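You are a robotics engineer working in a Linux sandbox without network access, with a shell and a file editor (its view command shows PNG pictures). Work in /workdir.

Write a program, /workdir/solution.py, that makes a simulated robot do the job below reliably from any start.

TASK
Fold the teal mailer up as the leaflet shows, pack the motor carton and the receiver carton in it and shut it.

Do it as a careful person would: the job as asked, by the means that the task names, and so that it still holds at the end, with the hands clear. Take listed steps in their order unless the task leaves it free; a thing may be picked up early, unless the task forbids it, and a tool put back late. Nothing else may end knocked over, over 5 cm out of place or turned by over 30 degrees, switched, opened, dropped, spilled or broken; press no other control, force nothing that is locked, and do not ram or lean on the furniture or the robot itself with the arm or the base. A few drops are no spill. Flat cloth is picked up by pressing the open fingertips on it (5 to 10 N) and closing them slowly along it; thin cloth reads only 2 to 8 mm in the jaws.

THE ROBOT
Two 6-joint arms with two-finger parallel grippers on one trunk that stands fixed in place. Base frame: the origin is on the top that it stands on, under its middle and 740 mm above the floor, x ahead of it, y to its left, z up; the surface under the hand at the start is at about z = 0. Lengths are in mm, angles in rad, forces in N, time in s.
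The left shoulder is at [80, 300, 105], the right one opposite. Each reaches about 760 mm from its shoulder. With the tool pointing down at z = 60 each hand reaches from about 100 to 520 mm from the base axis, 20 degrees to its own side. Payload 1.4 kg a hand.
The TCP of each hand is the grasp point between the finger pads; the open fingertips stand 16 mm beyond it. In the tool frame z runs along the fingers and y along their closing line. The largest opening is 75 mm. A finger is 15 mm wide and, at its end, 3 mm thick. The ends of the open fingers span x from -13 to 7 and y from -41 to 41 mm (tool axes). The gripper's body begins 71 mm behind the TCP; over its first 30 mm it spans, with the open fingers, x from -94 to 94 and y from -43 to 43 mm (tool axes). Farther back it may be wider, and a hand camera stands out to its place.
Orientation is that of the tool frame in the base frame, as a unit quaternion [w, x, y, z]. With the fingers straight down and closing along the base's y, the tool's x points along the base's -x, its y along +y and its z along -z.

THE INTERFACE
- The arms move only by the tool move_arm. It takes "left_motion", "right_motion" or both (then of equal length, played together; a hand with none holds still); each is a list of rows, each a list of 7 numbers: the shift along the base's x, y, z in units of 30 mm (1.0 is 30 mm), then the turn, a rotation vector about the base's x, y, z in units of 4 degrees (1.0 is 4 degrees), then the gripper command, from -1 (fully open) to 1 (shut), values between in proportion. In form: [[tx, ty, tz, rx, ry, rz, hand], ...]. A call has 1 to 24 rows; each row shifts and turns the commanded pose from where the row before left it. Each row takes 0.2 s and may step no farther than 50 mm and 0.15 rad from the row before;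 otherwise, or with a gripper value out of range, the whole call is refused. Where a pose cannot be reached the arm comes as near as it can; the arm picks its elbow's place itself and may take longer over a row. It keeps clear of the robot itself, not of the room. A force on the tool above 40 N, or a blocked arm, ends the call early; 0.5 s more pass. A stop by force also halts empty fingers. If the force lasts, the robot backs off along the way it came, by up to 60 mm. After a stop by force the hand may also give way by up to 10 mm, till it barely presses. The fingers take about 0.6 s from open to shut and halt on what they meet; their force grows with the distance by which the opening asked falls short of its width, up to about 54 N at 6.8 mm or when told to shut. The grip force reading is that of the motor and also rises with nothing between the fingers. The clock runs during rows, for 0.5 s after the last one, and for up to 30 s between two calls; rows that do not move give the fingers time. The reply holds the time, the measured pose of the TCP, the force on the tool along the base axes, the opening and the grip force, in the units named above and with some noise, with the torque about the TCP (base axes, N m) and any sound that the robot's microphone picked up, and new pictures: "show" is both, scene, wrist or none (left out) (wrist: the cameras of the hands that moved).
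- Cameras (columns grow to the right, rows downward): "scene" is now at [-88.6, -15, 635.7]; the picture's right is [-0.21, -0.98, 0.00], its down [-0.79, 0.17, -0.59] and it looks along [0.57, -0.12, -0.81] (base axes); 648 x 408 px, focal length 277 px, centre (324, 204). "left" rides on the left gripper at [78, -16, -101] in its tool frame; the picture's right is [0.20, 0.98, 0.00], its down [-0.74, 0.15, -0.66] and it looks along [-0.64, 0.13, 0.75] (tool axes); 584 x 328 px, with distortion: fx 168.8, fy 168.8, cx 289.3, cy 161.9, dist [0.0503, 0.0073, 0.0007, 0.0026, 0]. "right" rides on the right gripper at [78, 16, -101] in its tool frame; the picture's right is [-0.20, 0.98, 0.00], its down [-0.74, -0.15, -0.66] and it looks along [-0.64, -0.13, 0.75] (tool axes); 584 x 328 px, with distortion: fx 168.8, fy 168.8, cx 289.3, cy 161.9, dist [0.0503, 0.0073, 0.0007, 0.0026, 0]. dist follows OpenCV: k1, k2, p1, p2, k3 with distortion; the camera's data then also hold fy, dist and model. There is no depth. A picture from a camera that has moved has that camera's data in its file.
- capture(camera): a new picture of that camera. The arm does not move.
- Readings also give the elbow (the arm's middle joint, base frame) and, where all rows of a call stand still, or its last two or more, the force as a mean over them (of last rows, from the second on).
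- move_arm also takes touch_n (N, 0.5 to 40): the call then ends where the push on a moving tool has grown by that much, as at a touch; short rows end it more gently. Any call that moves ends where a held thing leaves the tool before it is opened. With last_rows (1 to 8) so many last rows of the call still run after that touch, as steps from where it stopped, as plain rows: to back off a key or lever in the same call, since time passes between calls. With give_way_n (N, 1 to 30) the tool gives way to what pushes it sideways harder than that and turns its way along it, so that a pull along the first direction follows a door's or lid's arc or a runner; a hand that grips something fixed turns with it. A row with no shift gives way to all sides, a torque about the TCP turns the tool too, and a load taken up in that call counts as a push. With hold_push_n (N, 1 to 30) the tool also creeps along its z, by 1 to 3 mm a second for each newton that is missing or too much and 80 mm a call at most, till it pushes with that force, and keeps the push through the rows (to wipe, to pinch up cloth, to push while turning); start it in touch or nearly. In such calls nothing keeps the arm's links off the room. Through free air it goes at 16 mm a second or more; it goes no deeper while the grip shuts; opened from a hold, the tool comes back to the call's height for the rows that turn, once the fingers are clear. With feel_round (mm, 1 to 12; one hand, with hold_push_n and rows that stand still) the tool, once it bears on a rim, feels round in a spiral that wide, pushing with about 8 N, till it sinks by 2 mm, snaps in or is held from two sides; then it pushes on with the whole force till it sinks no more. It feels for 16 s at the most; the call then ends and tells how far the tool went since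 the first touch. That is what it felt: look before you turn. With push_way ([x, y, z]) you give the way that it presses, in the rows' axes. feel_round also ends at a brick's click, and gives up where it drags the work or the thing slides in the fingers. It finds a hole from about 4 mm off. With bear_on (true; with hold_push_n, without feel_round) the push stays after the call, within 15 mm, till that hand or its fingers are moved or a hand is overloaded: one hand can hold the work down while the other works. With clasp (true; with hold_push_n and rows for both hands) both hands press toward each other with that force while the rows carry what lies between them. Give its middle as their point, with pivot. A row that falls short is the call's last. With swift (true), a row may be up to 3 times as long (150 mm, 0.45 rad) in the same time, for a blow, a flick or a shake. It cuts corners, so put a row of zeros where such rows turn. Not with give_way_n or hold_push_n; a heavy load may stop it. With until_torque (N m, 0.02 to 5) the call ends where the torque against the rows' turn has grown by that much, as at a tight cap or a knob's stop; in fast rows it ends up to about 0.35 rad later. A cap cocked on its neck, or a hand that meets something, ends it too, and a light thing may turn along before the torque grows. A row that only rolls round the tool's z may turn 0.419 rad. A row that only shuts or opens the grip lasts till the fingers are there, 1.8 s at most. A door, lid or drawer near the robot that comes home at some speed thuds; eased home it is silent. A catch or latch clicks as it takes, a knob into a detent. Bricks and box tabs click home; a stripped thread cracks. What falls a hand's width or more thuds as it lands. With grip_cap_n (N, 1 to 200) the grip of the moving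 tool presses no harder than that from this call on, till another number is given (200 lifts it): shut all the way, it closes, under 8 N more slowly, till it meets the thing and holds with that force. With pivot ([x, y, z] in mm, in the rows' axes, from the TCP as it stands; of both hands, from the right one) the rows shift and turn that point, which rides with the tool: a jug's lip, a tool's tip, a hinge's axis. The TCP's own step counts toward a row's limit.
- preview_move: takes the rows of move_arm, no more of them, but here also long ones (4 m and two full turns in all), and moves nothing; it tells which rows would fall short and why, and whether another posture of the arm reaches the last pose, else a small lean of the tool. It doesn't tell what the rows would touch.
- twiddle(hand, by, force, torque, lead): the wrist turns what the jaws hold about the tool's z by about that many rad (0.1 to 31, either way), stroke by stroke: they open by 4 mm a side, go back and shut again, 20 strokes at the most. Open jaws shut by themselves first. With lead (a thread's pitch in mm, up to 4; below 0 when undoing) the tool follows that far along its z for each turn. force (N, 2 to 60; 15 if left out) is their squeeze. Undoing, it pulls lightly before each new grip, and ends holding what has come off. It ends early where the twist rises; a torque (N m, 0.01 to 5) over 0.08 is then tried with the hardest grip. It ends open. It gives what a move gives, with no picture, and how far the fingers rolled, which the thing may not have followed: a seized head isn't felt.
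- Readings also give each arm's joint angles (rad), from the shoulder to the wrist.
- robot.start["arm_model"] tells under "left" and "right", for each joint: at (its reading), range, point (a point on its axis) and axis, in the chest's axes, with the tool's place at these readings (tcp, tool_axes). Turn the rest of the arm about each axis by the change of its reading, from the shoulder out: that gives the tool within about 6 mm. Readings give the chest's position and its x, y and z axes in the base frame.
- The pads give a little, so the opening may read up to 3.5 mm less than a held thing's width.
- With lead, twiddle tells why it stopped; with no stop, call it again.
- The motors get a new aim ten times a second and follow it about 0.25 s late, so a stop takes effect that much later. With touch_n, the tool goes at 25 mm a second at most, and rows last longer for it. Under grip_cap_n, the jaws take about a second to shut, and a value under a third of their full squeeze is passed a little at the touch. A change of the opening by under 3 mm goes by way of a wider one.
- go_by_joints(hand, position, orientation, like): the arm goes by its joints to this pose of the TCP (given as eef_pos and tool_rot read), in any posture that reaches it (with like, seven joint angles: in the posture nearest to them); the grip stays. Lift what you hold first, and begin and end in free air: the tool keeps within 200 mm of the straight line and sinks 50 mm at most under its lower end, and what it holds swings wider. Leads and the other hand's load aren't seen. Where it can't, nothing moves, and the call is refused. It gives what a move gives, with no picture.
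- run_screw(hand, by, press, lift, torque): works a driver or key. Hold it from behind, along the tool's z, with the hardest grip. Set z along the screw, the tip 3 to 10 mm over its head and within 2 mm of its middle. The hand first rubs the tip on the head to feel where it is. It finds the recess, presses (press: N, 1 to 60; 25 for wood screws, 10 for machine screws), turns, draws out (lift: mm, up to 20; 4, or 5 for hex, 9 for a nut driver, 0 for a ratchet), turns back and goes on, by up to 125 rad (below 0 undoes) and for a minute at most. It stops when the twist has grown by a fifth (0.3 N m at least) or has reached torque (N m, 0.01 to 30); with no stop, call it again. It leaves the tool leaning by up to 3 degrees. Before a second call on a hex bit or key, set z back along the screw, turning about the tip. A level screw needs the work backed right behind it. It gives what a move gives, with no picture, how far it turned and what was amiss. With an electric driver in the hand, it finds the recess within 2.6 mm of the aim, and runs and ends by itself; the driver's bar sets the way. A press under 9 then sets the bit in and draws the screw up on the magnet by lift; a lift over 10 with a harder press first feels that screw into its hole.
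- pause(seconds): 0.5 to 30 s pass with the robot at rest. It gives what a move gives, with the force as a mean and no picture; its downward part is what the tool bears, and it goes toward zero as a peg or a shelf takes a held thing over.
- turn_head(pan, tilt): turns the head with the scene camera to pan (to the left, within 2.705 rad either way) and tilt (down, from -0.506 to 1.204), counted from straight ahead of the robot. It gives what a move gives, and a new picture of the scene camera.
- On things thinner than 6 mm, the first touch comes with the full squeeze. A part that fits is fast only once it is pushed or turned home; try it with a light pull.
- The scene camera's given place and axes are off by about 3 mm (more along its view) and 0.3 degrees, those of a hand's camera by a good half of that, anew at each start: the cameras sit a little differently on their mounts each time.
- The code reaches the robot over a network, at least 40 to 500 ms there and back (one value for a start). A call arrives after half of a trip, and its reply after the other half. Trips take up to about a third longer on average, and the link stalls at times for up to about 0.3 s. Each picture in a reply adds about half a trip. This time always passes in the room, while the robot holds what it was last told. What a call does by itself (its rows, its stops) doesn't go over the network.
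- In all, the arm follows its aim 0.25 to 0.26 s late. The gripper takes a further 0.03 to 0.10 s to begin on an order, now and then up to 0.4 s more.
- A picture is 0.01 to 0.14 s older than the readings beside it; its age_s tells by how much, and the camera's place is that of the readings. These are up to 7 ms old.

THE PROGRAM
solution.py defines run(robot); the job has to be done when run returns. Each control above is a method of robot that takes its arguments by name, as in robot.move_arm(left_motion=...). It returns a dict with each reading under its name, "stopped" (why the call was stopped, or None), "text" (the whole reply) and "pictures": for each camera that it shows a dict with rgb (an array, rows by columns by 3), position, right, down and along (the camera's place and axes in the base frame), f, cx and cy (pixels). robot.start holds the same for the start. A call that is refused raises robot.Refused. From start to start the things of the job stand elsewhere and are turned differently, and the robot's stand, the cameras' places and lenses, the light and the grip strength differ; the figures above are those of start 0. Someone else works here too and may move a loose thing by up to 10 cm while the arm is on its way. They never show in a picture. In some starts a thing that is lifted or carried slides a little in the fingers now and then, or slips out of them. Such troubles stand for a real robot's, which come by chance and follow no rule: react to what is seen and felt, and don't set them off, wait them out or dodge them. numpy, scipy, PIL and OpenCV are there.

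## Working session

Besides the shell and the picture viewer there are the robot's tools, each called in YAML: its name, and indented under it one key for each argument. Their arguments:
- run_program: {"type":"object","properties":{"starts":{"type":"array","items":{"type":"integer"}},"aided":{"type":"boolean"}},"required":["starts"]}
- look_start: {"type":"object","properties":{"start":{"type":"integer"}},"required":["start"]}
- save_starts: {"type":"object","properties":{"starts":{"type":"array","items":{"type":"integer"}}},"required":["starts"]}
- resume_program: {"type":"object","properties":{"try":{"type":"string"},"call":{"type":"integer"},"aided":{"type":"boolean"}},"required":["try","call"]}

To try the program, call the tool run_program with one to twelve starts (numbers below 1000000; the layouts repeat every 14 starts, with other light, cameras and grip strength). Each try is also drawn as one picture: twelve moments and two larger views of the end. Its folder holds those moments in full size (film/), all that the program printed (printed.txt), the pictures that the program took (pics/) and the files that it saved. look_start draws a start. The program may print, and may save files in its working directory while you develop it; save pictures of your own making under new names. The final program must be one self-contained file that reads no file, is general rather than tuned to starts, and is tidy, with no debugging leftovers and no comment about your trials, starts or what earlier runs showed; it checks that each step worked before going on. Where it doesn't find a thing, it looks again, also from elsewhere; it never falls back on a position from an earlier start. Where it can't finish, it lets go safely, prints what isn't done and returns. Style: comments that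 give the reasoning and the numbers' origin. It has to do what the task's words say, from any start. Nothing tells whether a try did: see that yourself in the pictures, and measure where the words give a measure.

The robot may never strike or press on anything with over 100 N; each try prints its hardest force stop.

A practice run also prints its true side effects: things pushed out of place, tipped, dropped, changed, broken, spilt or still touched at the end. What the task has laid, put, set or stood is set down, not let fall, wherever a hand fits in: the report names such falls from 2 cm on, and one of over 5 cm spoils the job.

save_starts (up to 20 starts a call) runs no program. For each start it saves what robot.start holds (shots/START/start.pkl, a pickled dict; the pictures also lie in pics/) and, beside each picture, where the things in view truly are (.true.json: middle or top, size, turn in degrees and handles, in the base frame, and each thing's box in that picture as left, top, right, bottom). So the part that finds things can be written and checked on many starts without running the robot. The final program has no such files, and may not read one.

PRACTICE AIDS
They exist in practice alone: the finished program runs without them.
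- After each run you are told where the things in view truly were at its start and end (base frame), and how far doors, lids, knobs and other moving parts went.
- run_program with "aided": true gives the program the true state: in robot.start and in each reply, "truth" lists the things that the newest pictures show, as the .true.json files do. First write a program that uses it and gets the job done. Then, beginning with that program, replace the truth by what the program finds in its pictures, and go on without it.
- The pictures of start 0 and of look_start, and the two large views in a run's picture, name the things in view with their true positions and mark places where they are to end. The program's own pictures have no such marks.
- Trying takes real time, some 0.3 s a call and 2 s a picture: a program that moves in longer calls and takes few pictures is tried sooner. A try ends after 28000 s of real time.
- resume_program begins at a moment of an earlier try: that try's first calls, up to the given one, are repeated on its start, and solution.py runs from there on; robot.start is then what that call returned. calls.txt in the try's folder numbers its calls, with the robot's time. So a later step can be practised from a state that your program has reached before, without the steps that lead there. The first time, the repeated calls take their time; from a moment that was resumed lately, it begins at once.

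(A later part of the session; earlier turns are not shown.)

```bash
cd /workdir; cat src/c_eyes.py src/d_job.py src/e_cartons.py src/g_run.py
```

```text
# The cartons' sizes: length, width, height.
CARTONS = {"motor": Carton("motor", (62, 44, 20)), "receiver": Carton("receiver", (70, 46, 17))}
# How far the cameras' mounts (mm, degrees) and the arms (see Arm.corrected) may be off: standard
# deviations after the robot's description, with most of the hand's error put down to the wrist.
ERRORS = {("scene", k): sd for k, sd in enumerate([3, 3, 7, 0.3, 0.3, 0.3])}
ERRORS.update({(h, k): sd for h in HANDS for k, sd in enumerate([1.7, 1.7, 2, 0.17, 0.17, 0.17])})
ERRORS.update({(h, "arm", k): sd for h in HANDS for k, sd in enumerate([0.6, 0.5, 0.8, 2.5, 2.5, 3, 2, 4, 2, 0.4, 1])})
# The angles that each kind of crease can rest at, in the order of how much of the blank it turns.
TRAVEL = {"back": (-12, 100), "lid": (-10, 10), "outer": (-3, 110), "front": (-5, 95), "tuck": (-20, 80),
          "wing": (-20, 105), "top": (-5, 100), "inner": (-5, 100), "ear": (-45, 120)}


class Eyes:
    """Keeps track of the mailer and finds the cartons."""

    def __init__(self, hands):
        self.hands, self.mailer = hands, Mailer()
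        self.state = dict.fromkeys(["x", "y", "yaw", *self.mailer.panels, *ERRORS], 0.0)
        self.travel = {name: span for kind, span in TRAVEL.items() for name in self.mailer.panels if name.endswith(kind)}
        self.locked = set()     # creases that can no longer turn

    def __getitem__(self, name):
        return self.state[name]

    def place(self):
        return np.array([self["x"], self["y"], wrap(self["yaw"])])

    def capture(self, camera, plan=False):
        reply = self.hands.take(self.hands.robot.capture(camera=camera))
        return View(camera, reply["pictures"][camera], self.hands, plan)

    def find_blank(self):
        """Looks for the flat blank all over the bench. Gives the view, or None."""
        view, state = self.capture("scene"), {**self.state, "x": 220, "y": -40}
        view.prepare(self.mailer, state, margin=12)
        state = search(view, self.mailer, state, range(0, 360, 6), 240)
        state, fits = polish([view], self.mailer, state, dict(x=50, y=50, yaw=20), (8, 5, 3, 3))
        if fits[0] < 90:        # 450 mm of outline, about a third of the whole
            return None
        self.state = state
        return view

    def calibrate(self, views):
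        """Fits all errors to pictures of the flat blank. Tells whether both arms' pictures fit."""
        for view in views:
            view.prepare(self.mailer, self.state)
        prior = {**self.state, **dict.fromkeys(ERRORS, 0.0)}
        state, fits = polish(views, self.mailer, self.state, {"x": 15, "y": 15, "yaw": 1.5, **ERRORS},
                             (30, 20, 14, 10, 6, 4, 3, 3), prior)
        # Six postures with 200 mm of outline each are enough to tell an arm's offsets apart.
        if min(sum(n > 40 for n, view in zip(fits, views) if view.name == h) for h in HANDS) < 6:
            return False
        self.state = state
        for h in HANDS:
            self.hands.correct(h, arm_errors(state, h))
        return True

    def look(self, *hands):
        """Brings the mailer's state up to date from the scene camera and these hands' cameras."""
        self.follow([self.capture(camera) for camera in ("scene", *hands)])

    def follow(self, views):
        """Searches first as far as someone may have moved the mailer, then finely. An angle keeps
        its value unless another one explains clearly more (200 mm2 a picture) of what is seen."""
        state, mailer = self.state, self.mailer
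        creases = {name: span for name, span in self.travel.items() if name not in self.locked}
        for view in views:
            view.prepare(mailer, state)
        for turns, reach in ((range(-32, 33, 4), 130), (range(-4, 5, 2), 16)):
            state = search(views[0], mailer, state, turns, reach)
            state = polish(views[:1], mailer, state, dict(x=5, y=5, yaw=3), (4, 3))[0]
            for name, span in creases.items():
                changed, gain = scan(views, mailer, state, [{}] + [{name: a} for a in range(*span, 5)])
                if gain > 200 * len(views):
                    state = changed
        state, fits = polish(views, mailer, state, {"x": 5, "y": 5, "yaw": 3, **dict.fromkeys(creases, 4)}, (6, 4, 3, 3))
        if sum(fits) < 35:
            raise Setback("the mailer is not in sight")
        self.state = {**state, **{name: np.clip(state[name], *span) for name, span in creases.items()}}

    def find_carton(self, name, camera):
        """The carton's state from a new picture, or None."""
        carton, view = CARTONS[name], self.capture(camera, plan=True)
        state = {**self.state, "z": 0}
        view.prepare(carton, state)
        # The floor's wood has the motor carton's colour; rows that show much of it are off the bench.
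        floor = np.flatnonzero(view.coloured.sum(1) > 90)
        view.coloured[:floor.max(initial=-3) + 3] = 0
        _, _, stats, middles = cv2.connectedComponentsWithStats(view.coloured)
        centre, axes = view.pose
        # A carton's top covers some 750 pixels of the plan; about half of it has to be in sight.
        best = 0.45 * carton.size[0] * carton.size[1], None
        for area, middle in zip(stats[:, cv2.CC_STAT_AREA], middles):
            if 150 < area < 2000:
                ray = axes @ np.r_[(middle - view.middle) / view.f, 1]
                x, y, _ = centre + ray * (carton.size[2] / 2 - centre[2]) / ray[2]
                found = search(view, carton, {**state, "x": x, "y": y}, range(0, 180, 12), 20)
                found, fits = polish([view], carton, found, dict(x=10, y=10, yaw=15), (3, 2, 2))
                merit = view.agreement(carton, carton.corners(found))
                if merit > best[0] and fits[0] >= 18:
                    best = merit, found
        return best[1]

    def check_carton(self, name, state, h):
        """The carton's state as the hand's camera sees it, or None if it is not about there."""
        carton, view = CARTONS[name], self.capture(h)
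        view.prepare(carton, state)
        found, fits = polish([view], carton, state, dict(x=8, y=8, yaw=8), (14, 8, 4, 3))
        return found if fits[0] >= 16 and view.agreement(carton, carton.corners(found)) > 500 else None

    def packed(self, name):
        """How far a carton in the tray lies to the left of the middle. None unless a fifth of its
        top or more is seen through the tray's opening."""
        carton, view, tray = CARTONS[name], self.capture("scene"), Frame(self.place(), "left")
        view.prepare(carton, self.state)
        (centre, axes), pixels = view.pose, np.argwhere(view.coloured)[:, ::-1]
        rays = np.c_[(pixels - view.middle) / view.f, np.ones(len(pixels))] @ axes.T
        at = lambda z: (centre + rays * (z - centre[2]) / rays[:, 2:] - tray.origin) @ tray.axes[:, :2]
        top = at(CARD + carton.size[2])[(np.abs(at(61)) < (47, 75)).all(1)]
        return np.percentile(top[:, 1], (2, 98)).mean() if len(top) > 150 else None


# --------------------------------------------------------------------------- getting about

# Places of the mailer are (x, y, yaw). At HOME the lid points away from the robot.
HOME = (235, -20, 0)
WALL = 430              # y of the room's wall beside the left arm, at its nearest
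# Postures, as (tip, (cam, roll, pitch)) in a Frame. Those for the calibration pictures are like
# those of the work and differ enough to tell the joints' offsets apart.
PARKED = ((-20, 235, 110), (150, 20, 10))
SURVEY = [((260, 80, 50), (120, 50, 10)), ((190, 90, 50), (180, 60, -10)), ((270, 80, 80), (160, 60, 40)),
          ((300, 210, 140), (110, -30, 50)), ((230, 170, 80), (80, -30, 50)), ((230, 140, 50), (90, 40, 30)),
          ((235, 90, 80), (70, -10, 20)), ((230, 210, 110), (120, -10, -10)), ((255, 100, 50), (160, 0, 30)),
          ((255, 110, 50), (230, 20, 0))]
# Fingertip places, mirrored for the right hand, from which a lost thing is looked for.
LOOKOUTS = [(215, 240), (215, 360), (390, 315), (330, 155)]


class Worker:
    """What all parts of the job share."""

    def __init__(self, robot):
        self.hands = Hands(robot)
        self.eyes = Eyes(self.hands)
        self.calibrated = False
        self.holding = None     # (hand, frame, angle) while a hand holds the front wall
        self.rolled = set()     # sides whose inner wall is no longer flat

    def until(self, what, done, attempt, tries=3):
        """Makes attempts, each told its number, until `done` says so."""
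        for n in range(tries + 1):
            try:
                if done():
                    return
                if n < tries:
                    attempt(n)
            except Setback as trouble:
                print(f"{what}: {trouble}")
                self.withdraw()
                if self.calibrated:
                    self.look_round()
        raise GiveUp(what)

    def withdraw(self):
        """Lets go of whatever is held, a carton after lowering it, and backs both hands out."""
        H, self.holding = self.hands, None
        for h in HANDS:
            if np.linalg.norm(H.tip(h) - self.parked(h).tip) < 15 and H.width(h) < 5:
                continue
            # Each move is tried even if the one before has been stopped: open, back out along the
            # fingers, rise over the walls, go to the hand's own side, park.
            moves = []
            if H.width(h) > max(35, H.goal[h].width + 3):
                moves += [lambda: self.lower(h, H.goal[h].tip * [1, 1, 0] + 6 * UP)]
            moves += [lambda: H.go({h: Way(width=min(OPEN, H.width(h) + 14), force=(0, 0, 0))}, rest=2),
                      lambda: H.go({h: Way(H.goal[h].tip - 50 * H.goal[h].R[:, 2] + [5, 0, 0])}, step=15),
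                      lambda: H.go({h: Way(np.maximum(H.goal[h].tip, [190, -999, 90]))}, step=15),
                      lambda: H.go({h: Way(H.goal[h].tip + [0, SIGN[h] * max(0, 170 - SIGN[h] * H.goal[h].tip[1]), 0])}, step=20),
                      lambda: H.go({h: self.route(h, self.parked(h))}, step=25)]
            for move in moves:
                try:
                    move()
                except Setback as trouble:
                    print(f"withdrawing the {h} hand: {trouble}")

    def lower(self, h, tip):
        """Goes down toward a place until what is held bears on something, which shows as the hand
        staying 6 mm behind. Tells whether it got there."""
        H = self.hands
        while H.goal[h].tip[2] > tip[2] + 0.1 and H.tip(h)[2] < H.goal[h].tip[2] + 6:
            H.go({h: Way(np.r_[tip[:2], max(tip[2], H.goal[h].tip[2] - 14)])}, step=7)
        H.go({h: Way(force=(0, 0, -3))}, rest=1)
        return H.tip(h)[2] < tip[2] + 6

    def frame(self, h, spin=0):
        return Frame(self.eyes.place() + [0, 0, spin], h)

    def look(self, expected=(), hands=HANDS):
        """Looks at the mailer. What the pictures cannot tell is taken to be as expected. A hand
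        that holds the mailer is too near and too bent by its load to see it well."""
        self.eyes.state.update(expected)
        self.eyes.look(*[h for h in hands if not self.holding or h != self.holding[0]])

    def look_round(self):
        """Looks for the mailer, from other postures if need be."""
        for n in range(len(LOOKOUTS)):
            try:
                return self.look()
            except Setback:
                self.look_out(n)
        raise GiveUp("finding the mailer")

    def look_out(self, n):
        """Takes the arms to one of several postures that hide and show different parts of the bench."""
        H, (x, y) = self.hands, LOOKOUTS[n % len(LOOKOUTS)]
        H.go({h: self.route(h, Frame((0, -25, 0), h).way((x, y, 125), (180, 10, 0), 0)) for h in HANDS}, rest=1)

    def parked(self, h):
        return Frame(HOME, h).way(*PARKED, 0)

    def park(self, *hands):
        self.hands.go({h: self.parked(h) for h in hands or HANDS}, rest=1)

    def room(self, h, ways):
        """The least gap (mm) that the arm leaves to the post, its own column and the room's wall on
        these way points. A degree short of a joint's limit counts as 4 mm."""
        arm, q = self.hands.arm[h], self.hands.joints(h)
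        post, least = np.vstack([points for points, _ in POST.values()]), np.inf
        for way in ways:
            q, miss = arm.solve(way.tip - TIP * way.R[:, 2], way.R, q)
            parts = body(arm, q, way.width)
            gaps = [4 * np.degrees(min((q - arm.limits[:, 0]).min(), (arm.limits[:, 1] - q).min())) - 10 * miss]
            for name, (points, radius) in parts.items():
                gaps += [WALL - points[:, 1].max() - radius, cdist(points, post).min() - radius - POST["post"][1]]
                if name not in ("column", "upper arm", "elbow", "forearm"):
                    gaps += [cdist(points, parts[own][0]).min() - radius - parts[own][1] for own in ("column", "upper arm")]
            least = min(least, *gaps)
        return least

    def route(self, h, way):
        """The straight way to a pose or else the narrowest swing on which the hand's camera passes
        the arm's foot. A wide swing goes beyond the bench's edge."""
        H, tried = self.hands, []
        enough = min(20, self.room(h, [H.goal[h]]))
        for ways in [H.line_to(h, way)] + [H.arc_to(h, way, wide) for wide in (0, 205, 225, 245)]:
            tried.append((self.room(h, ways), len(tried), ways))
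            if tried[-1][0] >= enough:
                break
        return max(tried)[2]

    def calibrate(self, attempt):
        """The joint readings are off by degrees. Both hands look at the flat blank from several
        postures, and all errors are fitted to those pictures and the scene's together."""
        H, eyes, views = self.hands, self.eyes, []
        if not eyes.find_blank():
            self.look_out(attempt + 2)
            if not eyes.find_blank():
                raise Setback("the mailer is not in sight")
        before = eyes.place()
        for place, pose in SURVEY:
            H.go({h: Frame((0, 0, 0), h).way(place, pose, 0) for h in HANDS}, rest=1, show="wrist")
            views += [View(h, H.reading["pictures"][h], H) for h in HANDS]
        self.park()
        views.append(eyes.find_blank())
        if not views[-1] or np.abs(wrap(eyes.place() - before)).max() > 2.5:
            raise Setback("the mailer has moved")
        self.calibrated = eyes.calibrate(views)

    def wake(self):
        H = self.hands
        H.go({h: self.route(h, self.parked(h)) for h in HANDS})
        H.take(H.robot.turn_head(pan=0, tilt=1.2))      # as far down as it goes: the whole bench is in view
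        self.until("calibrating the arms", lambda: self.calibrated, self.calibrate)


# --------------------------------------------------------------------------- the cartons

# Where each hand keeps a carton out of the way of the folding, with the bearing of its camera.
SHELF = {"left": ((250, 288), 230), "right": ((240, -385), 95)}
# In the tray a carton lies lengthwise from front to back, this far from the middle, which leaves a
# finger's room on either side. The hand leans back so that its wide side clears the upright lid.
BERTH = {"motor": -28, "receiver": 28}
PACKING_PITCH = 32


class Packer(Worker):
    def find(self, name):
        """Looks for a carton; if it is hidden, again with the arms elsewhere and with a hand's camera."""
        for n in range(len(LOOKOUTS) + 1):
            if n:
                self.look_out(n - 1)
            for camera in ("scene", "left" if name == "receiver" else "right") if n else ("scene",):
                carton = self.eyes.find_carton(name, camera)
                if carton:
                    return carton
        raise Setback(f"the {name} carton is not in sight")

    def on_carton(self, place, cam, pitch, height, width):
        """The fingertips 6 mm above the middle of a carton's underside."""
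        return Way([place[0], place[1], height + 6], attitude(cam, 0, pitch), width)

    def roomiest(self, h, place, cams, pitches, width):
        """Of these ways to come down on a place, the one with the most room: room, cam, pitch."""
        options = []
        for cam in cams:
            for pitch in pitches:
                above, low = (self.on_carton(place, cam, pitch, z, width) for z in (60, 0))
                room = self.room(h, self.hands.arc_to(h, above, 245) + [low])
                options.append((min(room, 50) - 0.05 * abs(pitch - 10), cam, pitch))
        return max(options)

    def slide_out(self, h, name, carton):
        """Where the open hand has no room, the shut fingertips press on the carton and slide it
        toward the open bench."""
        H, start = self.hands, np.array([carton["x"], carton["y"]])
        way = unit([240, 170 * SIGN[h]] - start)
        _, cam, pitch = self.roomiest(h, start, range(0, 360, 20), (-40, -25, -10, 0), 0)
        top = CARTONS[name].size[2]
        at = lambda d, z, force=(0, 0, 0): Way([*(start + d * way), top + z], attitude(cam, 0, pitch), 0, force)
        H.go({h: self.route(h, at(0, 45))})
        H.go({h: [at(0, 8), at(0, 0, (0, 0, -5))]}, step=10, rest=1)
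        H.go({h: [at(5, 0, (*(2 * way), -5)), at(120, 0, (*(2 * way), -5)), at(120, 0), at(120, 50)]}, step=10)

    def pick(self, h, name, carton, cam, pitch):
        """Grips a carton across its short side and lifts it just off the bench."""
        H, place = self.hands, (carton["x"], carton["y"])
        H.go({h: self.route(h, self.on_carton(place, cam, pitch, 50, OPEN))}, rest=1)
        seen = self.eyes.check_carton(name, carton, h)
        if not seen:
            raise Setback(f"the {name} carton has moved")
        place, cam = (seen["x"], seen["y"]), cam + wrap(seen["yaw"] - carton["yaw"])
        H.go({h: [self.on_carton(place, cam, pitch, z, OPEN) for z in (28, 0)]}, step=14, rest=1)
        if H.tip(h)[2] > 13:
            raise Setback(f"a finger has come down on the {name} carton")
        H.go({h: Way(width=CARTONS[name].size[1] - 7)}, rest=3)      # 7 mm short gives the full squeeze
        H.go({h: Way(H.goal[h].tip + 14 * UP)}, step=10)
        self.check_grip(h, name)

    def check_grip(self, h, name):
        """The pads give by about a millimetre; a carton that is askew or gone reads very differently."""
        if abs(self.hands.width(h) - CARTONS[name].size[1] + 1) > 3.5:
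            raise Setback(f"the {name} carton is not in the grip")

    def set_down(self, h, name, way):
        """Lowers the carton until it bears on what is under it, lets go and rises."""
        H = self.hands
        if not self.lower(h, way.tip):
            raise Setback(f"the {name} carton has come down on something")
        for gap in (2.5, 6):        # in two steps, or a finger would kick the other carton away
            H.go({h: Way(width=CARTONS[name].size[1] + gap, force=(0, 0, 0))}, rest=1)
        H.go({h: [Way(way.tip + 25 * UP), Way(way.tip + 65 * UP - 30 * way.R[:, 2])]}, step=20)

    def shelve(self, h, name, carton):
        """Moves a carton to where it is out of the way and easy to take."""
        H, place = self.hands, (carton["x"], carton["y"])
        room, cam, pitch = self.roomiest(h, place, carton["yaw"] + np.array([0, 180]), (0, 10, 20), OPEN)
        if room < 20 or np.hypot(*place) < 230 and place[0] < 140:
            self.slide_out(h, name, carton)
        else:
            self.pick(h, name, carton, cam, pitch)
            H.go({h: self.route(h, self.on_carton(*SHELF[h], pitch, 14, H.goal[h].width))}, step=22)
            self.check_grip(h, name)
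            self.set_down(h, name, self.on_carton(*SHELF[h], pitch, 0, None))
        H.go({h: self.route(h, self.parked(h))})

    def clear_bench(self):
        """The turning blank and the low hands need the bench from y = -300 to 230."""
        for name in CARTONS:
            carton = {}

            def aside():
                carton.update(self.find(name))
                return carton["y"] > 268 and carton["x"] > 180 or carton["y"] < -345

            self.until(f"moving the {name} carton aside", aside, lambda n: self.shelve(self.nearer(carton), name, carton), 5)
        self.hands.go({h: self.route(h, self.parked(h)) for h in HANDS})

    def nearer(self, carton):
        return "left" if carton["y"] > self.eyes["y"] else "right"

    def over_tray(self, h, u, v, z, pitch=PACKING_PITCH):
        """The hand with a carton's underside at a place in the mailer's frame, v counted to the left."""
        twist = SIGN[h] * np.interp(abs(v), [100, 135], [0, 18])        # keeps the wide side off the lid's wing
        return self.on_carton(self.frame("left").point((u, v, 0)), self.eyes["yaw"] + 180 + twist, pitch, z, self.hands.goal[h].width)

    def leave_tray(self, h):
        self.hands.go({h: self.over_tray(h, -45, 100 * SIGN[h], 90, 15)})
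        self.park()
        self.look()

    def pack(self, name):
        """Packs a carton that lies on its shelf. One that does not is first put there."""
        H, carton = self.hands, self.find(name)
        h = self.nearer(carton)
        (shelf, cam), side = SHELF[h], SIGN[h]
        askew = wrap(2 * (carton["yaw"] - cam)) / 2
        if abs(askew) > 20 or np.hypot(carton["x"] - shelf[0], carton["y"] - shelf[1]) > 45:
            return self.shelve(h, name, carton)
        self.pick(h, name, carton, cam + askew, PACKING_PITCH)
        at = lambda u, v, z: self.over_tray(h, u, v, z)
        # The carton travels low and rises only beside the tray, whose walls are 64 mm high.
        H.go({h: H.line_to(h, at(-18, 138 * side, 14))}, step=22, rest=1)
        self.check_grip(h, name)
        self.look(hands=())
        H.go({h: [at(-14, 128 * side, 72), at(-10, 60 * side, 72), at(-4, BERTH[name], 72)]}, step=22, rest=1)
        self.check_grip(h, name)
        self.set_down(h, name, at(2, BERTH[name], CARD))
        self.leave_tray(h)

    def draw_in(self, name, v):
        """The shut fingertips press on a packed carton and slide it toward the middle."""
        h = "left" if v > 0 else "right"
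        H, f, top, goal = self.hands, self.frame(h), CARD + CARTONS[name].size[2], abs(BERTH[name]) - 3
        at = lambda v, z, force=(0, 0, 0), u=-2: f.way((u, v, top + z), (180, 0, PACKING_PITCH), 0, force)
        H.go({h: [self.over_tray(h, -45, 100 * SIGN[h], 90, 15), at(abs(v), 70, u=-14), at(abs(v), 25)]}, step=25)
        H.go({h: [at(abs(v), 6), at(abs(v), 0, (0, 0, -3))]}, step=6, rest=1)
        H.go({h: [at(abs(v) - 2, 0, (0, -1.2, -3)), at(goal, 0, (0, -1.2, -3))]}, step=3, rest=1)
        H.go({h: [at(goal, 0), at(goal, 25), at(goal, 70, u=-14)]}, step=15)
        self.leave_tray(h)

    def pack_all(self):
        """The finger between the cartons pushes the first one outward. The wings come down 68 mm
        from the middle, and a carton may yet slide by 12 mm while the tray is moved."""
        packed = self.eyes.packed
        for name in CARTONS:
            self.until(f"packing the {name} carton", lambda: packed(name) is not None, lambda n: self.pack(name), 6)
        for name in CARTONS:
            self.until("making room for the wings", lambda: abs(packed(name) or 0) < 34, lambda n: self.draw_in(name, packed(name)))


def run(robot):
    job = Folder(robot)
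    steps = [("get ready", job.wake), ("clear the bench", job.clear_bench), ("fold the tray", job.fold_tray),
             ("pack the cartons", job.pack_all), ("shut the mailer", job.close_lid)]
    for n, (_, step) in enumerate(steps):
        try:
            step()
        except (GiveUp, robot.Refused) as trouble:
            job.withdraw()
            print(f"Stopped at {trouble}. Not done: {', '.join(name for name, _ in steps[n:])}.")
            return
    print("The mailer is folded, packed and shut.")
```

```bash
cd /workdir; sed -n 1,300p src/f_fold.py
```

```text
# --------------------------------------------------------------------------- folding

# A crease springs back to about 0.6 of the angle that it was bent to, so each is bent far past the
# angle at which it is to stay. That takes 100 to 200 N mm, from which the forces below follow with
# their levers. The mailer's places keep its base on a bench that ends at x = 300, and are turned so
# that the working hand stays within its joints' limits.
QUARTER = (245, -40, 90)        # the front wall points at the right hand
STATION = {"left": (256, -44, -16), "right": (254, -18, 12)}      # for work on that side
WING_STATION = {"left": (248, -35, 8), "right": (245, -18, -10)}
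LID_STATION = (241, -11, 0)
# At the side walls the hand works just ahead of the middle, leaning so that its wide side clears the lid.
SIDE_U, SIDE_PITCH = -3, 30


def arc(r, angle, off=0):
    """Distance from the base's middle and height of a point r along the front or back wall, raised
    by the angle, and `off` to its outside."""
    return fold((49 + r, 0, CARD / 2 - off), back=angle)[[0, 2]]


def leaning(cam, toward, angle):
    """Tool axes for a hand whose top leans by the angle toward a bearing."""
    return turn_deg([-sind(toward), cosd(toward), 0], angle) @ attitude(cam)


def side_on(tilt):
    """Tool axes for a hand that comes at the flat lid from the side, with a finger on either face,
    and points toward the hinge by the tilt."""
    z, x = np.array([-sind(tilt), -cosd(tilt), 0]), np.array([-cosd(tilt), sind(tilt), 0])
    return np.column_stack([x, np.cross(z, x), z])


def moved(way, shift):
    return Way(way.tip + shift, way.R, way.width, (0, 0, 0))


class Folder(Packer):
    def is_at(self, place, distance=15, angle=8):
        off = self.eyes.place() - place
        return np.hypot(*off[:2]) < distance and abs(wrap(off[2])) < angle

    def press(self, h, f, spot, pose, force, height=70):
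        """Holds the card down on the bench with the shut fingertips."""
        at = lambda z, force=0: f.way((*spot, z), pose, 0, (0, 0, -force))
        self.hands.go({h: [at(height), at(14)]}, step=25)
        self.hands.go({h: [at(4), at(4, force)]}, step=6, rest=1)

    def release(self, h, height=70):
        self.hands.go({h: [Way(force=(0, 0, 0)), Way(self.hands.goal[h].tip * [1, 1, 0] + height * UP)]}, step=20)

    def stroke(self, goal):
        """Both hands press on the flat blank, 184 mm apart, and turn and shift it toward the goal.
        It follows about four fifths of their turn."""
        H, f, off = self.hands, self.frame("left"), goal - self.eyes.place()
        shift, wanted = np.r_[off[:2], 0] / max(1, abs(wrap(off[2])) / 45), np.clip(wrap(off[2]) / 0.8, -70, 70)

        def spot(h, k):
            bearing = 90 * SIGN[h] + spin * (k - 0.5)
            return f.point((10, 0, 0)) + k * shift + [ahead + 92 * cosd(bearing), 92 * sind(bearing), 0]

        def at(h, k, z, force=0, pull=0):
            way = Frame(spot(h, k), h).way((0, 0, z), (cam[h], 16, 0), 0, (0, 0, -force))
            way.force += pull * unit(spot(h, k + 0.01) - spot(h, k) + [1e-9, 0, 0])
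            return way

        def on_card(h):
            u, v, _ = f.local(spot(h, 0))
            return abs(u) < 98 and abs(v) < 108 or 0 < u < 240 and abs(v) < 60

        # Near the post and the arms' columns the hands press further forward and turn it less.
        options = []
        for spin in (wanted, wanted / 2, 0):
            for ahead in (0, 25, 50, 75):
                rooms = {h: [] for h in HANDS}
                for bearing in (180, 160, 200):
                    cam = dict.fromkeys(HANDS, bearing)
                    for h in HANDS:
                        rooms[h].append((min(45, self.room(h, [at(h, k, 4) for k in (0, 1)])), -abs(bearing - 180), bearing))
                if all(map(on_card, HANDS)):
                    options.append((min(max(rooms[h])[0] for h in HANDS) + 0.2 * abs(spin) - 0.02 * ahead,
                                    spin, ahead, [max(rooms[h])[2] for h in HANDS]))
        _, spin, ahead, bearings = max(options)
        cam = dict(zip(HANDS, bearings))
        H.go({h: [moved(at(h, 0, 45), [35, 0, 0]), at(h, 0, 25)] for h in HANDS})
        H.go({h: [at(h, 0, 8), at(h, 0, 4, 7)] for h in HANDS}, step=12, rest=1)
        H.go({h: [at(h, k, 4, 7, 3.5) for k in np.linspace(0, 1, 7)[1:]] for h in HANDS}, step=6, rest=1)
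        H.go({h: [at(h, 1, 4), at(h, 1, 30)] for h in HANDS}, step=15, rest=1)
        self.look({"yaw": self.eyes["yaw"] + 0.8 * spin}, ())

    def flick(self):
        """No finger gets under a panel that lies flat. A fingertip pushes on the front wall's cut
        edge with 14 N, so that it does not slip, and lifts it with the 3 N that the crease takes."""
        H, f, edge = self.hands, self.frame("right", -90), 109.5
        at = lambda v, z, force=(0, 0, 0): f.way((20, v + 1, z), (180, 0, 0), 0, force)

        def lifted(a):
            lift = 3.1 * min(1, a / 18)
            return at(*arc(60.5, a, 1.5), (0, -14 * cosd(a) - lift * sind(a), -14 * sind(a) + lift * cosd(a)))

        H.go({"right": [at(edge + 14, 60), at(edge + 12, 8)]}, step=25)
        H.go({"right": [at(edge + 10, 0, (0, 0, -4)), at(edge, 0, (0, -2, -4)), at(edge, 0, (0, -14, -4))]}, step=4, rest=1)
        H.go({"right": [lifted(a) for a in np.linspace(0, 34, 7)]}, step=3)
        H.go({"right": [lifted(20), at(*arc(60.5, 17, 1.5), (0, -3, 0)), at(edge + 15, 25)]}, step=10)
        H.go({"right": f.way((22, 135, 30), (180, 55, 0), 0)}, step=20, rest=1)
        self.look(hands=["right"])

    def front_wall(self, attempt):
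        """The left hand holds the base down; the right one gets under the wall and lays it over."""
        H = self.hands
        self.until("turning the blank", lambda: self.is_at(QUARTER), lambda n: self.stroke(QUARTER), 8)
        self.park()
        self.look()
        self.press("left", self.frame("left", -90), (0, 20), (180, 25, 0), 27)
        self.until("lifting the front wall's edge", lambda: self.eyes["front"] > 6, lambda n: self.flick())
        f = self.frame("right", -90)

        def at(a, off=3, force=0):
            v, z = arc(48, a, off)
            return f.way((22, v, max(z, 3.5)), (180, np.interp(a, [30, 100, 160], [55, 45, 25]), 0), 0,
                         force * np.array([0, -sind(a), cosd(a)]))

        low = lambda v, z, force: f.way((22, v, z), (180, 55, 0), 0, force)
        H.go({"right": [low(125, 25, (0, 0, 0)), low(120, 3.5, (0, 0, -1))]}, step=12, rest=1)
        H.go({"right": low(97, 3.5, (0, -3, -1))}, step=5, rest=1)
        H.go({"right": [at(a, force=3) for a in np.linspace(10, 120, 15)]}, step=10, rest=1)
        H.go({"right": [at(a, force=4.5) for a in np.linspace(125, 165, 8)]}, step=5, rest=2)
        H.go({"right": [at(a) for a in np.linspace(165, 60, 8)] + [moved(at(60, 20), 50 * UP)]}, step=20)
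        self.release("left")
        self.park()
        self.look({"front": 83})

    def swing(self, attempt):
        """Takes the blank by its upright front wall and turns it to HOME."""
        H, start, (u, z) = self.hands, self.eyes.place(), arc(35, self.eyes["front"])
        at = lambda place, up, width: Frame(place, "left").way((-u if width else -49, 25, z + up), (90, 0, 10), width)
        off = np.r_[(HOME - start)[:2], wrap(HOME[2] - start[2])]
        H.go({"left": [at(start, 60, 40), at(start, 0, 40)]}, step=20)
        H.go({"left": at(start, 0, 0)}, step=3, rest=3)
        H.go({"left": [at(start + k * off, 0, 0) for k in np.linspace(0, 1, 8)]}, step=15, rest=1)
        H.go({"left": Way(width=40)}, rest=3)
        H.go({"left": at(HOME, 60, 40)})
        self.park()
        self.look(zip(("x", "y", "yaw"), HOME))

    def back_wall(self, attempt):
        """The lid overhangs the bench, so the right hand gets under it and lifts it with the back
        wall. The left hand holds the base, and moves out to the side wall before the lid gets to it."""
        H, start = self.hands, self.eyes["back"] - 15
        self.until("turning the blank round", lambda: self.is_at(HOME, 20), self.swing)
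        f, g = self.frame("right"), self.frame("left")

        def under_lid(a):
            u, z = arc(173, a, np.interp(a, [0, 60, 90, 130], [30, 20, 8, 3]))
            pose = (180, np.interp(a, [0, 20, 90, 150], [64, 68, 55, 30]), np.interp(a, [80, 120], [0, -10]))
            return f.way((u, np.interp(a, [60, 90], [35, 42]), z), pose, 0)

        def on_wall(a, force=0, off=3):
            (u, z), push = arc(52, a, off), 165 if force > 5 else a
            return f.way((u, 20, z), (180, np.interp(a, [120, 130, 146], [35, 32, 15]), -5), 0,
                         force * np.array([-sind(push), 0, cosd(push)]))

        if start < 15:
            start = 32
            self.press("left", g, (-8, 55), (90, 0, 33), 18, 90)
            H.go({"right": [f.way((222, 130, 60), (180, 64, 5), 0), f.way((222, 105, -25), (180, 64, 0), 0),
                            f.way((222, 35, -38), (180, 64, 0), 0)]}, step=25)
            H.go({"right": [under_lid(a) for a in np.linspace(0, 76, 10)]}, step=25, rest=1)
            H.go({"right": [under_lid(a) for a in np.linspace(76, start, 6)]}, step=25)
            self.release("left", 40)
        else:
            H.go({"right": [moved(under_lid(start), f.axes @ [0, out, 0]) for out in (130, 0)]}, step=25)
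        H.go({"left": g.way((0, 137, 50), (180, 28, 0), 0)})
        self.press("left", g, (0, 137), (180, 28, 0), 20, 40)
        H.go({"right": [under_lid(a) for a in np.linspace(start, 130, 13)]}, step=25, rest=1)
        # The last of the way is pressed on the wall itself, or the lid's crease would give instead.
        # The ears bear on the side walls by then, and their creases yield by a degree or two a second.
        H.go({"right": [on_wall(130, 2, 6), on_wall(138, 4)]}, step=15, rest=1)
        H.go({"right": [on_wall(143, 10), on_wall(147, 18)]}, step=6, rest=1)
        for force in range(19, 27):
            u, _, z = f.local(H.tip("right"))
            if np.degrees(np.arctan2(z - CARD / 2, u - 49)) > 151.5 + 4 * attempt:
                break
            H.go({"right": on_wall(149, force)}, rest=2)
        H.go({"right": [on_wall(a) for a in np.linspace(146, 85, 6)]
              + [on_wall(85, 0, 15), moved(on_wall(85, 0, 15), f.axes @ [20, 145, 20])]}, step=20)
        self.release("left")
        self.park()
        self.look({"back": 85, "left back ear": -20, "right back ear": -20})

    def on_front(self, f, a, width, up=0, force=0):
        """A hand that comes from its side and has the front wall, at the angle a, between its fingers."""
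        return f.way(fold((-88, 54, CARD / 2), front=a) + [-0.2 * up, 0, up], (90, max(a - 90, -14), 27 - up / 8), width, (0, 0, -force))

    def to_front(self, f, a):
        """The open hand's way down to that grip. It passes a bent tuck flap by leaning away from it."""
        lean, out = (76, 25) if self.eyes["tuck"] > 30 else (a, 0)
        above, low = (Way(self.on_front(f, a, 36, up).tip, self.on_front(f, lean, 36, up).R, 36) for up in (60, 0))
        return [moved(above, f.axes @ [0, out, 0]), above, low, self.on_front(f, a, 36)]

    def hold_front(self, h, place):
        """Takes the mailer by its front wall, moves it to a place and holds it down there. A hand
        that holds it already keeps it where it is."""
        if self.holding and self.holding[0] == h:
            return
        self.let_go()
        H, f, a = self.hands, self.frame(h), self.eyes["front"]
        H.go({h: self.to_front(f, a)[:2]}, step=25)
        H.go({h: self.to_front(f, a)[2:]}, step=12)
        H.go({h: [self.on_front(f, a, width) for width in (14, 10.5, 7, 0)]}, rest=1)
        if not 1 < H.width(h) < 8:
            raise Setback("the front wall is not in the grip")
        self.carry(h, place)

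    def carry(self, h, place):
        """Slides the held mailer to a place, so slowly that cartons in it stay where they are."""
        f = Frame(place, h)
        self.hands.go({h: [self.on_front(f, 90, 0), self.on_front(f, 90, 0, force=10)]}, step=3, rest=1)
        self.holding = h, f, 90
        self.look({**dict(zip(("x", "y", "yaw"), place)), "front": 90})
        if not self.is_at(place, 20, 10):
            raise Setback("the mailer has not come along")

    def let_go(self):
        """Ends the hold on the front wall, if there is one, and sees where the mailer has stayed."""
        if self.holding:
            (h, f, a), self.holding = self.holding, None
            self.hands.go({h: [Way(force=(0, 0, 0)), Way(width=7), Way(width=36), *self.to_front(f, a)[::-1]]}, step=18)
            self.park(h)
            self.look()

    def back_ear(self, h):
        """Two sweeps of the fingertip: one from behind the wall, and one from the side that takes
        the ear nearly flat onto the wall."""
        self.hold_front(OTHER[h], STATION[h])
        H, f, back = self.hands, self.frame(h), min(self.eyes["back"], 86)

        def at(a, R, force=0):
            # The push on the ear also turns the wall: forward at first, then backward.
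            angles = dict(back_ear=a, back=back + force * np.interp(a, [0, 90, 150], [3, 0, -8]))
            return f.way(fold((71, 113.7, -4), **angles), R, 0, spin(**angles) @ [0, 0, force])

        R = leaning(195, 104, 56)
        H.go({h: [moved(at(-20, R), f.axes @ shift) for shift in ([20, 55, 40], [28, 25, 15], [28, 0, 0])]}, step=25)
        H.go({h: [at(a, R, 1.7 * (a > -10)) for a in np.linspace(-20, 118, 9)]}, step=10, rest=2)
        H.go({h: [at(a, R) for a in (95, 70, 45)] + [moved(at(35, R), f.axes @ [0, 60, 30])]}, step=14, rest=1)
        R = leaning(80, 116, 48)
        H.go({h: [moved(at(18, R), f.axes @ shift) for shift in ([-20, 75, 35], [-8, 28, 8], [0, 0, 0])]}, step=20, rest=1)
        H.go({h: [at(a, R, 1.7 * (a > 45)) for a in np.linspace(28, 172, 13)]}, step=12, rest=1)
        H.go({h: [at(a, R) for a in np.linspace(157, 80, 5)] + [moved(at(80, R), f.axes @ [-10, 45, 15])]}, step=20, rest=1)
        self.look({f"{h} back ear": 90})

    def front_ear(self, h):
        """One sweep of the fingertip from the side, which takes the ear nearly flat onto the wall."""
        self.hold_front(OTHER[h], STATION[h])
        H, f = self.hands, self.frame(h)

        def at(a, force=0):
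            angles = dict(front_ear=a, front=self.eyes["front"])
            return f.way(fold((-82, 112.7, -4), **angles), leaning(92, 84, 46), 0, spin(**angles) @ [0, 0, force])

        H.go({h: [moved(at(0), f.axes @ [0, 45, 10]), moved(at(-50), f.axes @ [-5, 30, 10]), at(-50)]}, step=25)
        H.go({h: [at(a, 1.7 * (a > 0)) for a in np.linspace(-35, 158, 15)]}, step=12, rest=1)
        # Only from behind the wall does an ear that still stands out show against the bench.
        H.go({h: [at(a) for a in np.linspace(143, 70, 6)]
              + [moved(at(70), f.axes @ shift) for shift in ([0, 60, 30], [80, 85, 40])]}, step=20, rest=1)
        self.look({f"{h} front ear": 90})
        self.park(h)

    def right_back_wall(self, h):
        """A back wall that leans back lifts its ears into the way of the side walls. A push behind
        the lid sets it up as far as the ears allow."""
        H, f, start = self.hands, self.frame(h), self.eyes["back"]

        def at(a, out=0):
            u, z = arc(112, a, 5)
            return f.way((u, 84 + out, z), (180, 62, 6), 0)

        H.go({h: [at(start, 90), at(start - 18, 80), at(start - 18)]}, step=25)
        H.go({h: [at(a) for a in np.linspace(start - 18, 94, 5)]}, step=12, rest=1)
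        H.go({h: [at(72), at(70, 80), at(90, 100)]}, step=20)
        self.park(h)
        self.look()

    def raise_side(self, h):
        """The holding hand tips the mailer by 8 degrees, which lifts this side off the bench. The
        other gets under it and raises the outer wall."""
        H, f, (o, g, upright) = self.hands, self.frame(h), self.holding
        held, tipped, edge = self.on_front(g, upright, 0), turn_deg(g.axes[:, 0], 8 * SIGN[h]), g.point((0, 83, 0))
        low = lambda v, z: f.way((SIDE_U, v, z), (180, 48, 0), 0)

        def raised(a, force=0):
            return f.way(fold((SIDE_U, 194, -4 - 17 * sind(max(42 - a, 0))), outer=a),
                         (180, np.interp(a, [15, 90], [48, 60]), np.interp(a, [10, 60], [0, SIDE_PITCH])), 0,
                         spin(outer=a) @ [0, 0, force])

        H.go({o: Way(edge + tipped @ (held.tip - edge) + 2 * UP, tipped @ held.R, 0, (0, 0, 0)), h: low(232, 40)}, step=25)
        H.go({h: [low(228, 7), low(194, 6)]}, step=14)
        H.go({o: [held, self.on_front(g, upright, 0, force=12)], h: raised(14)}, step=12, rest=1)
```

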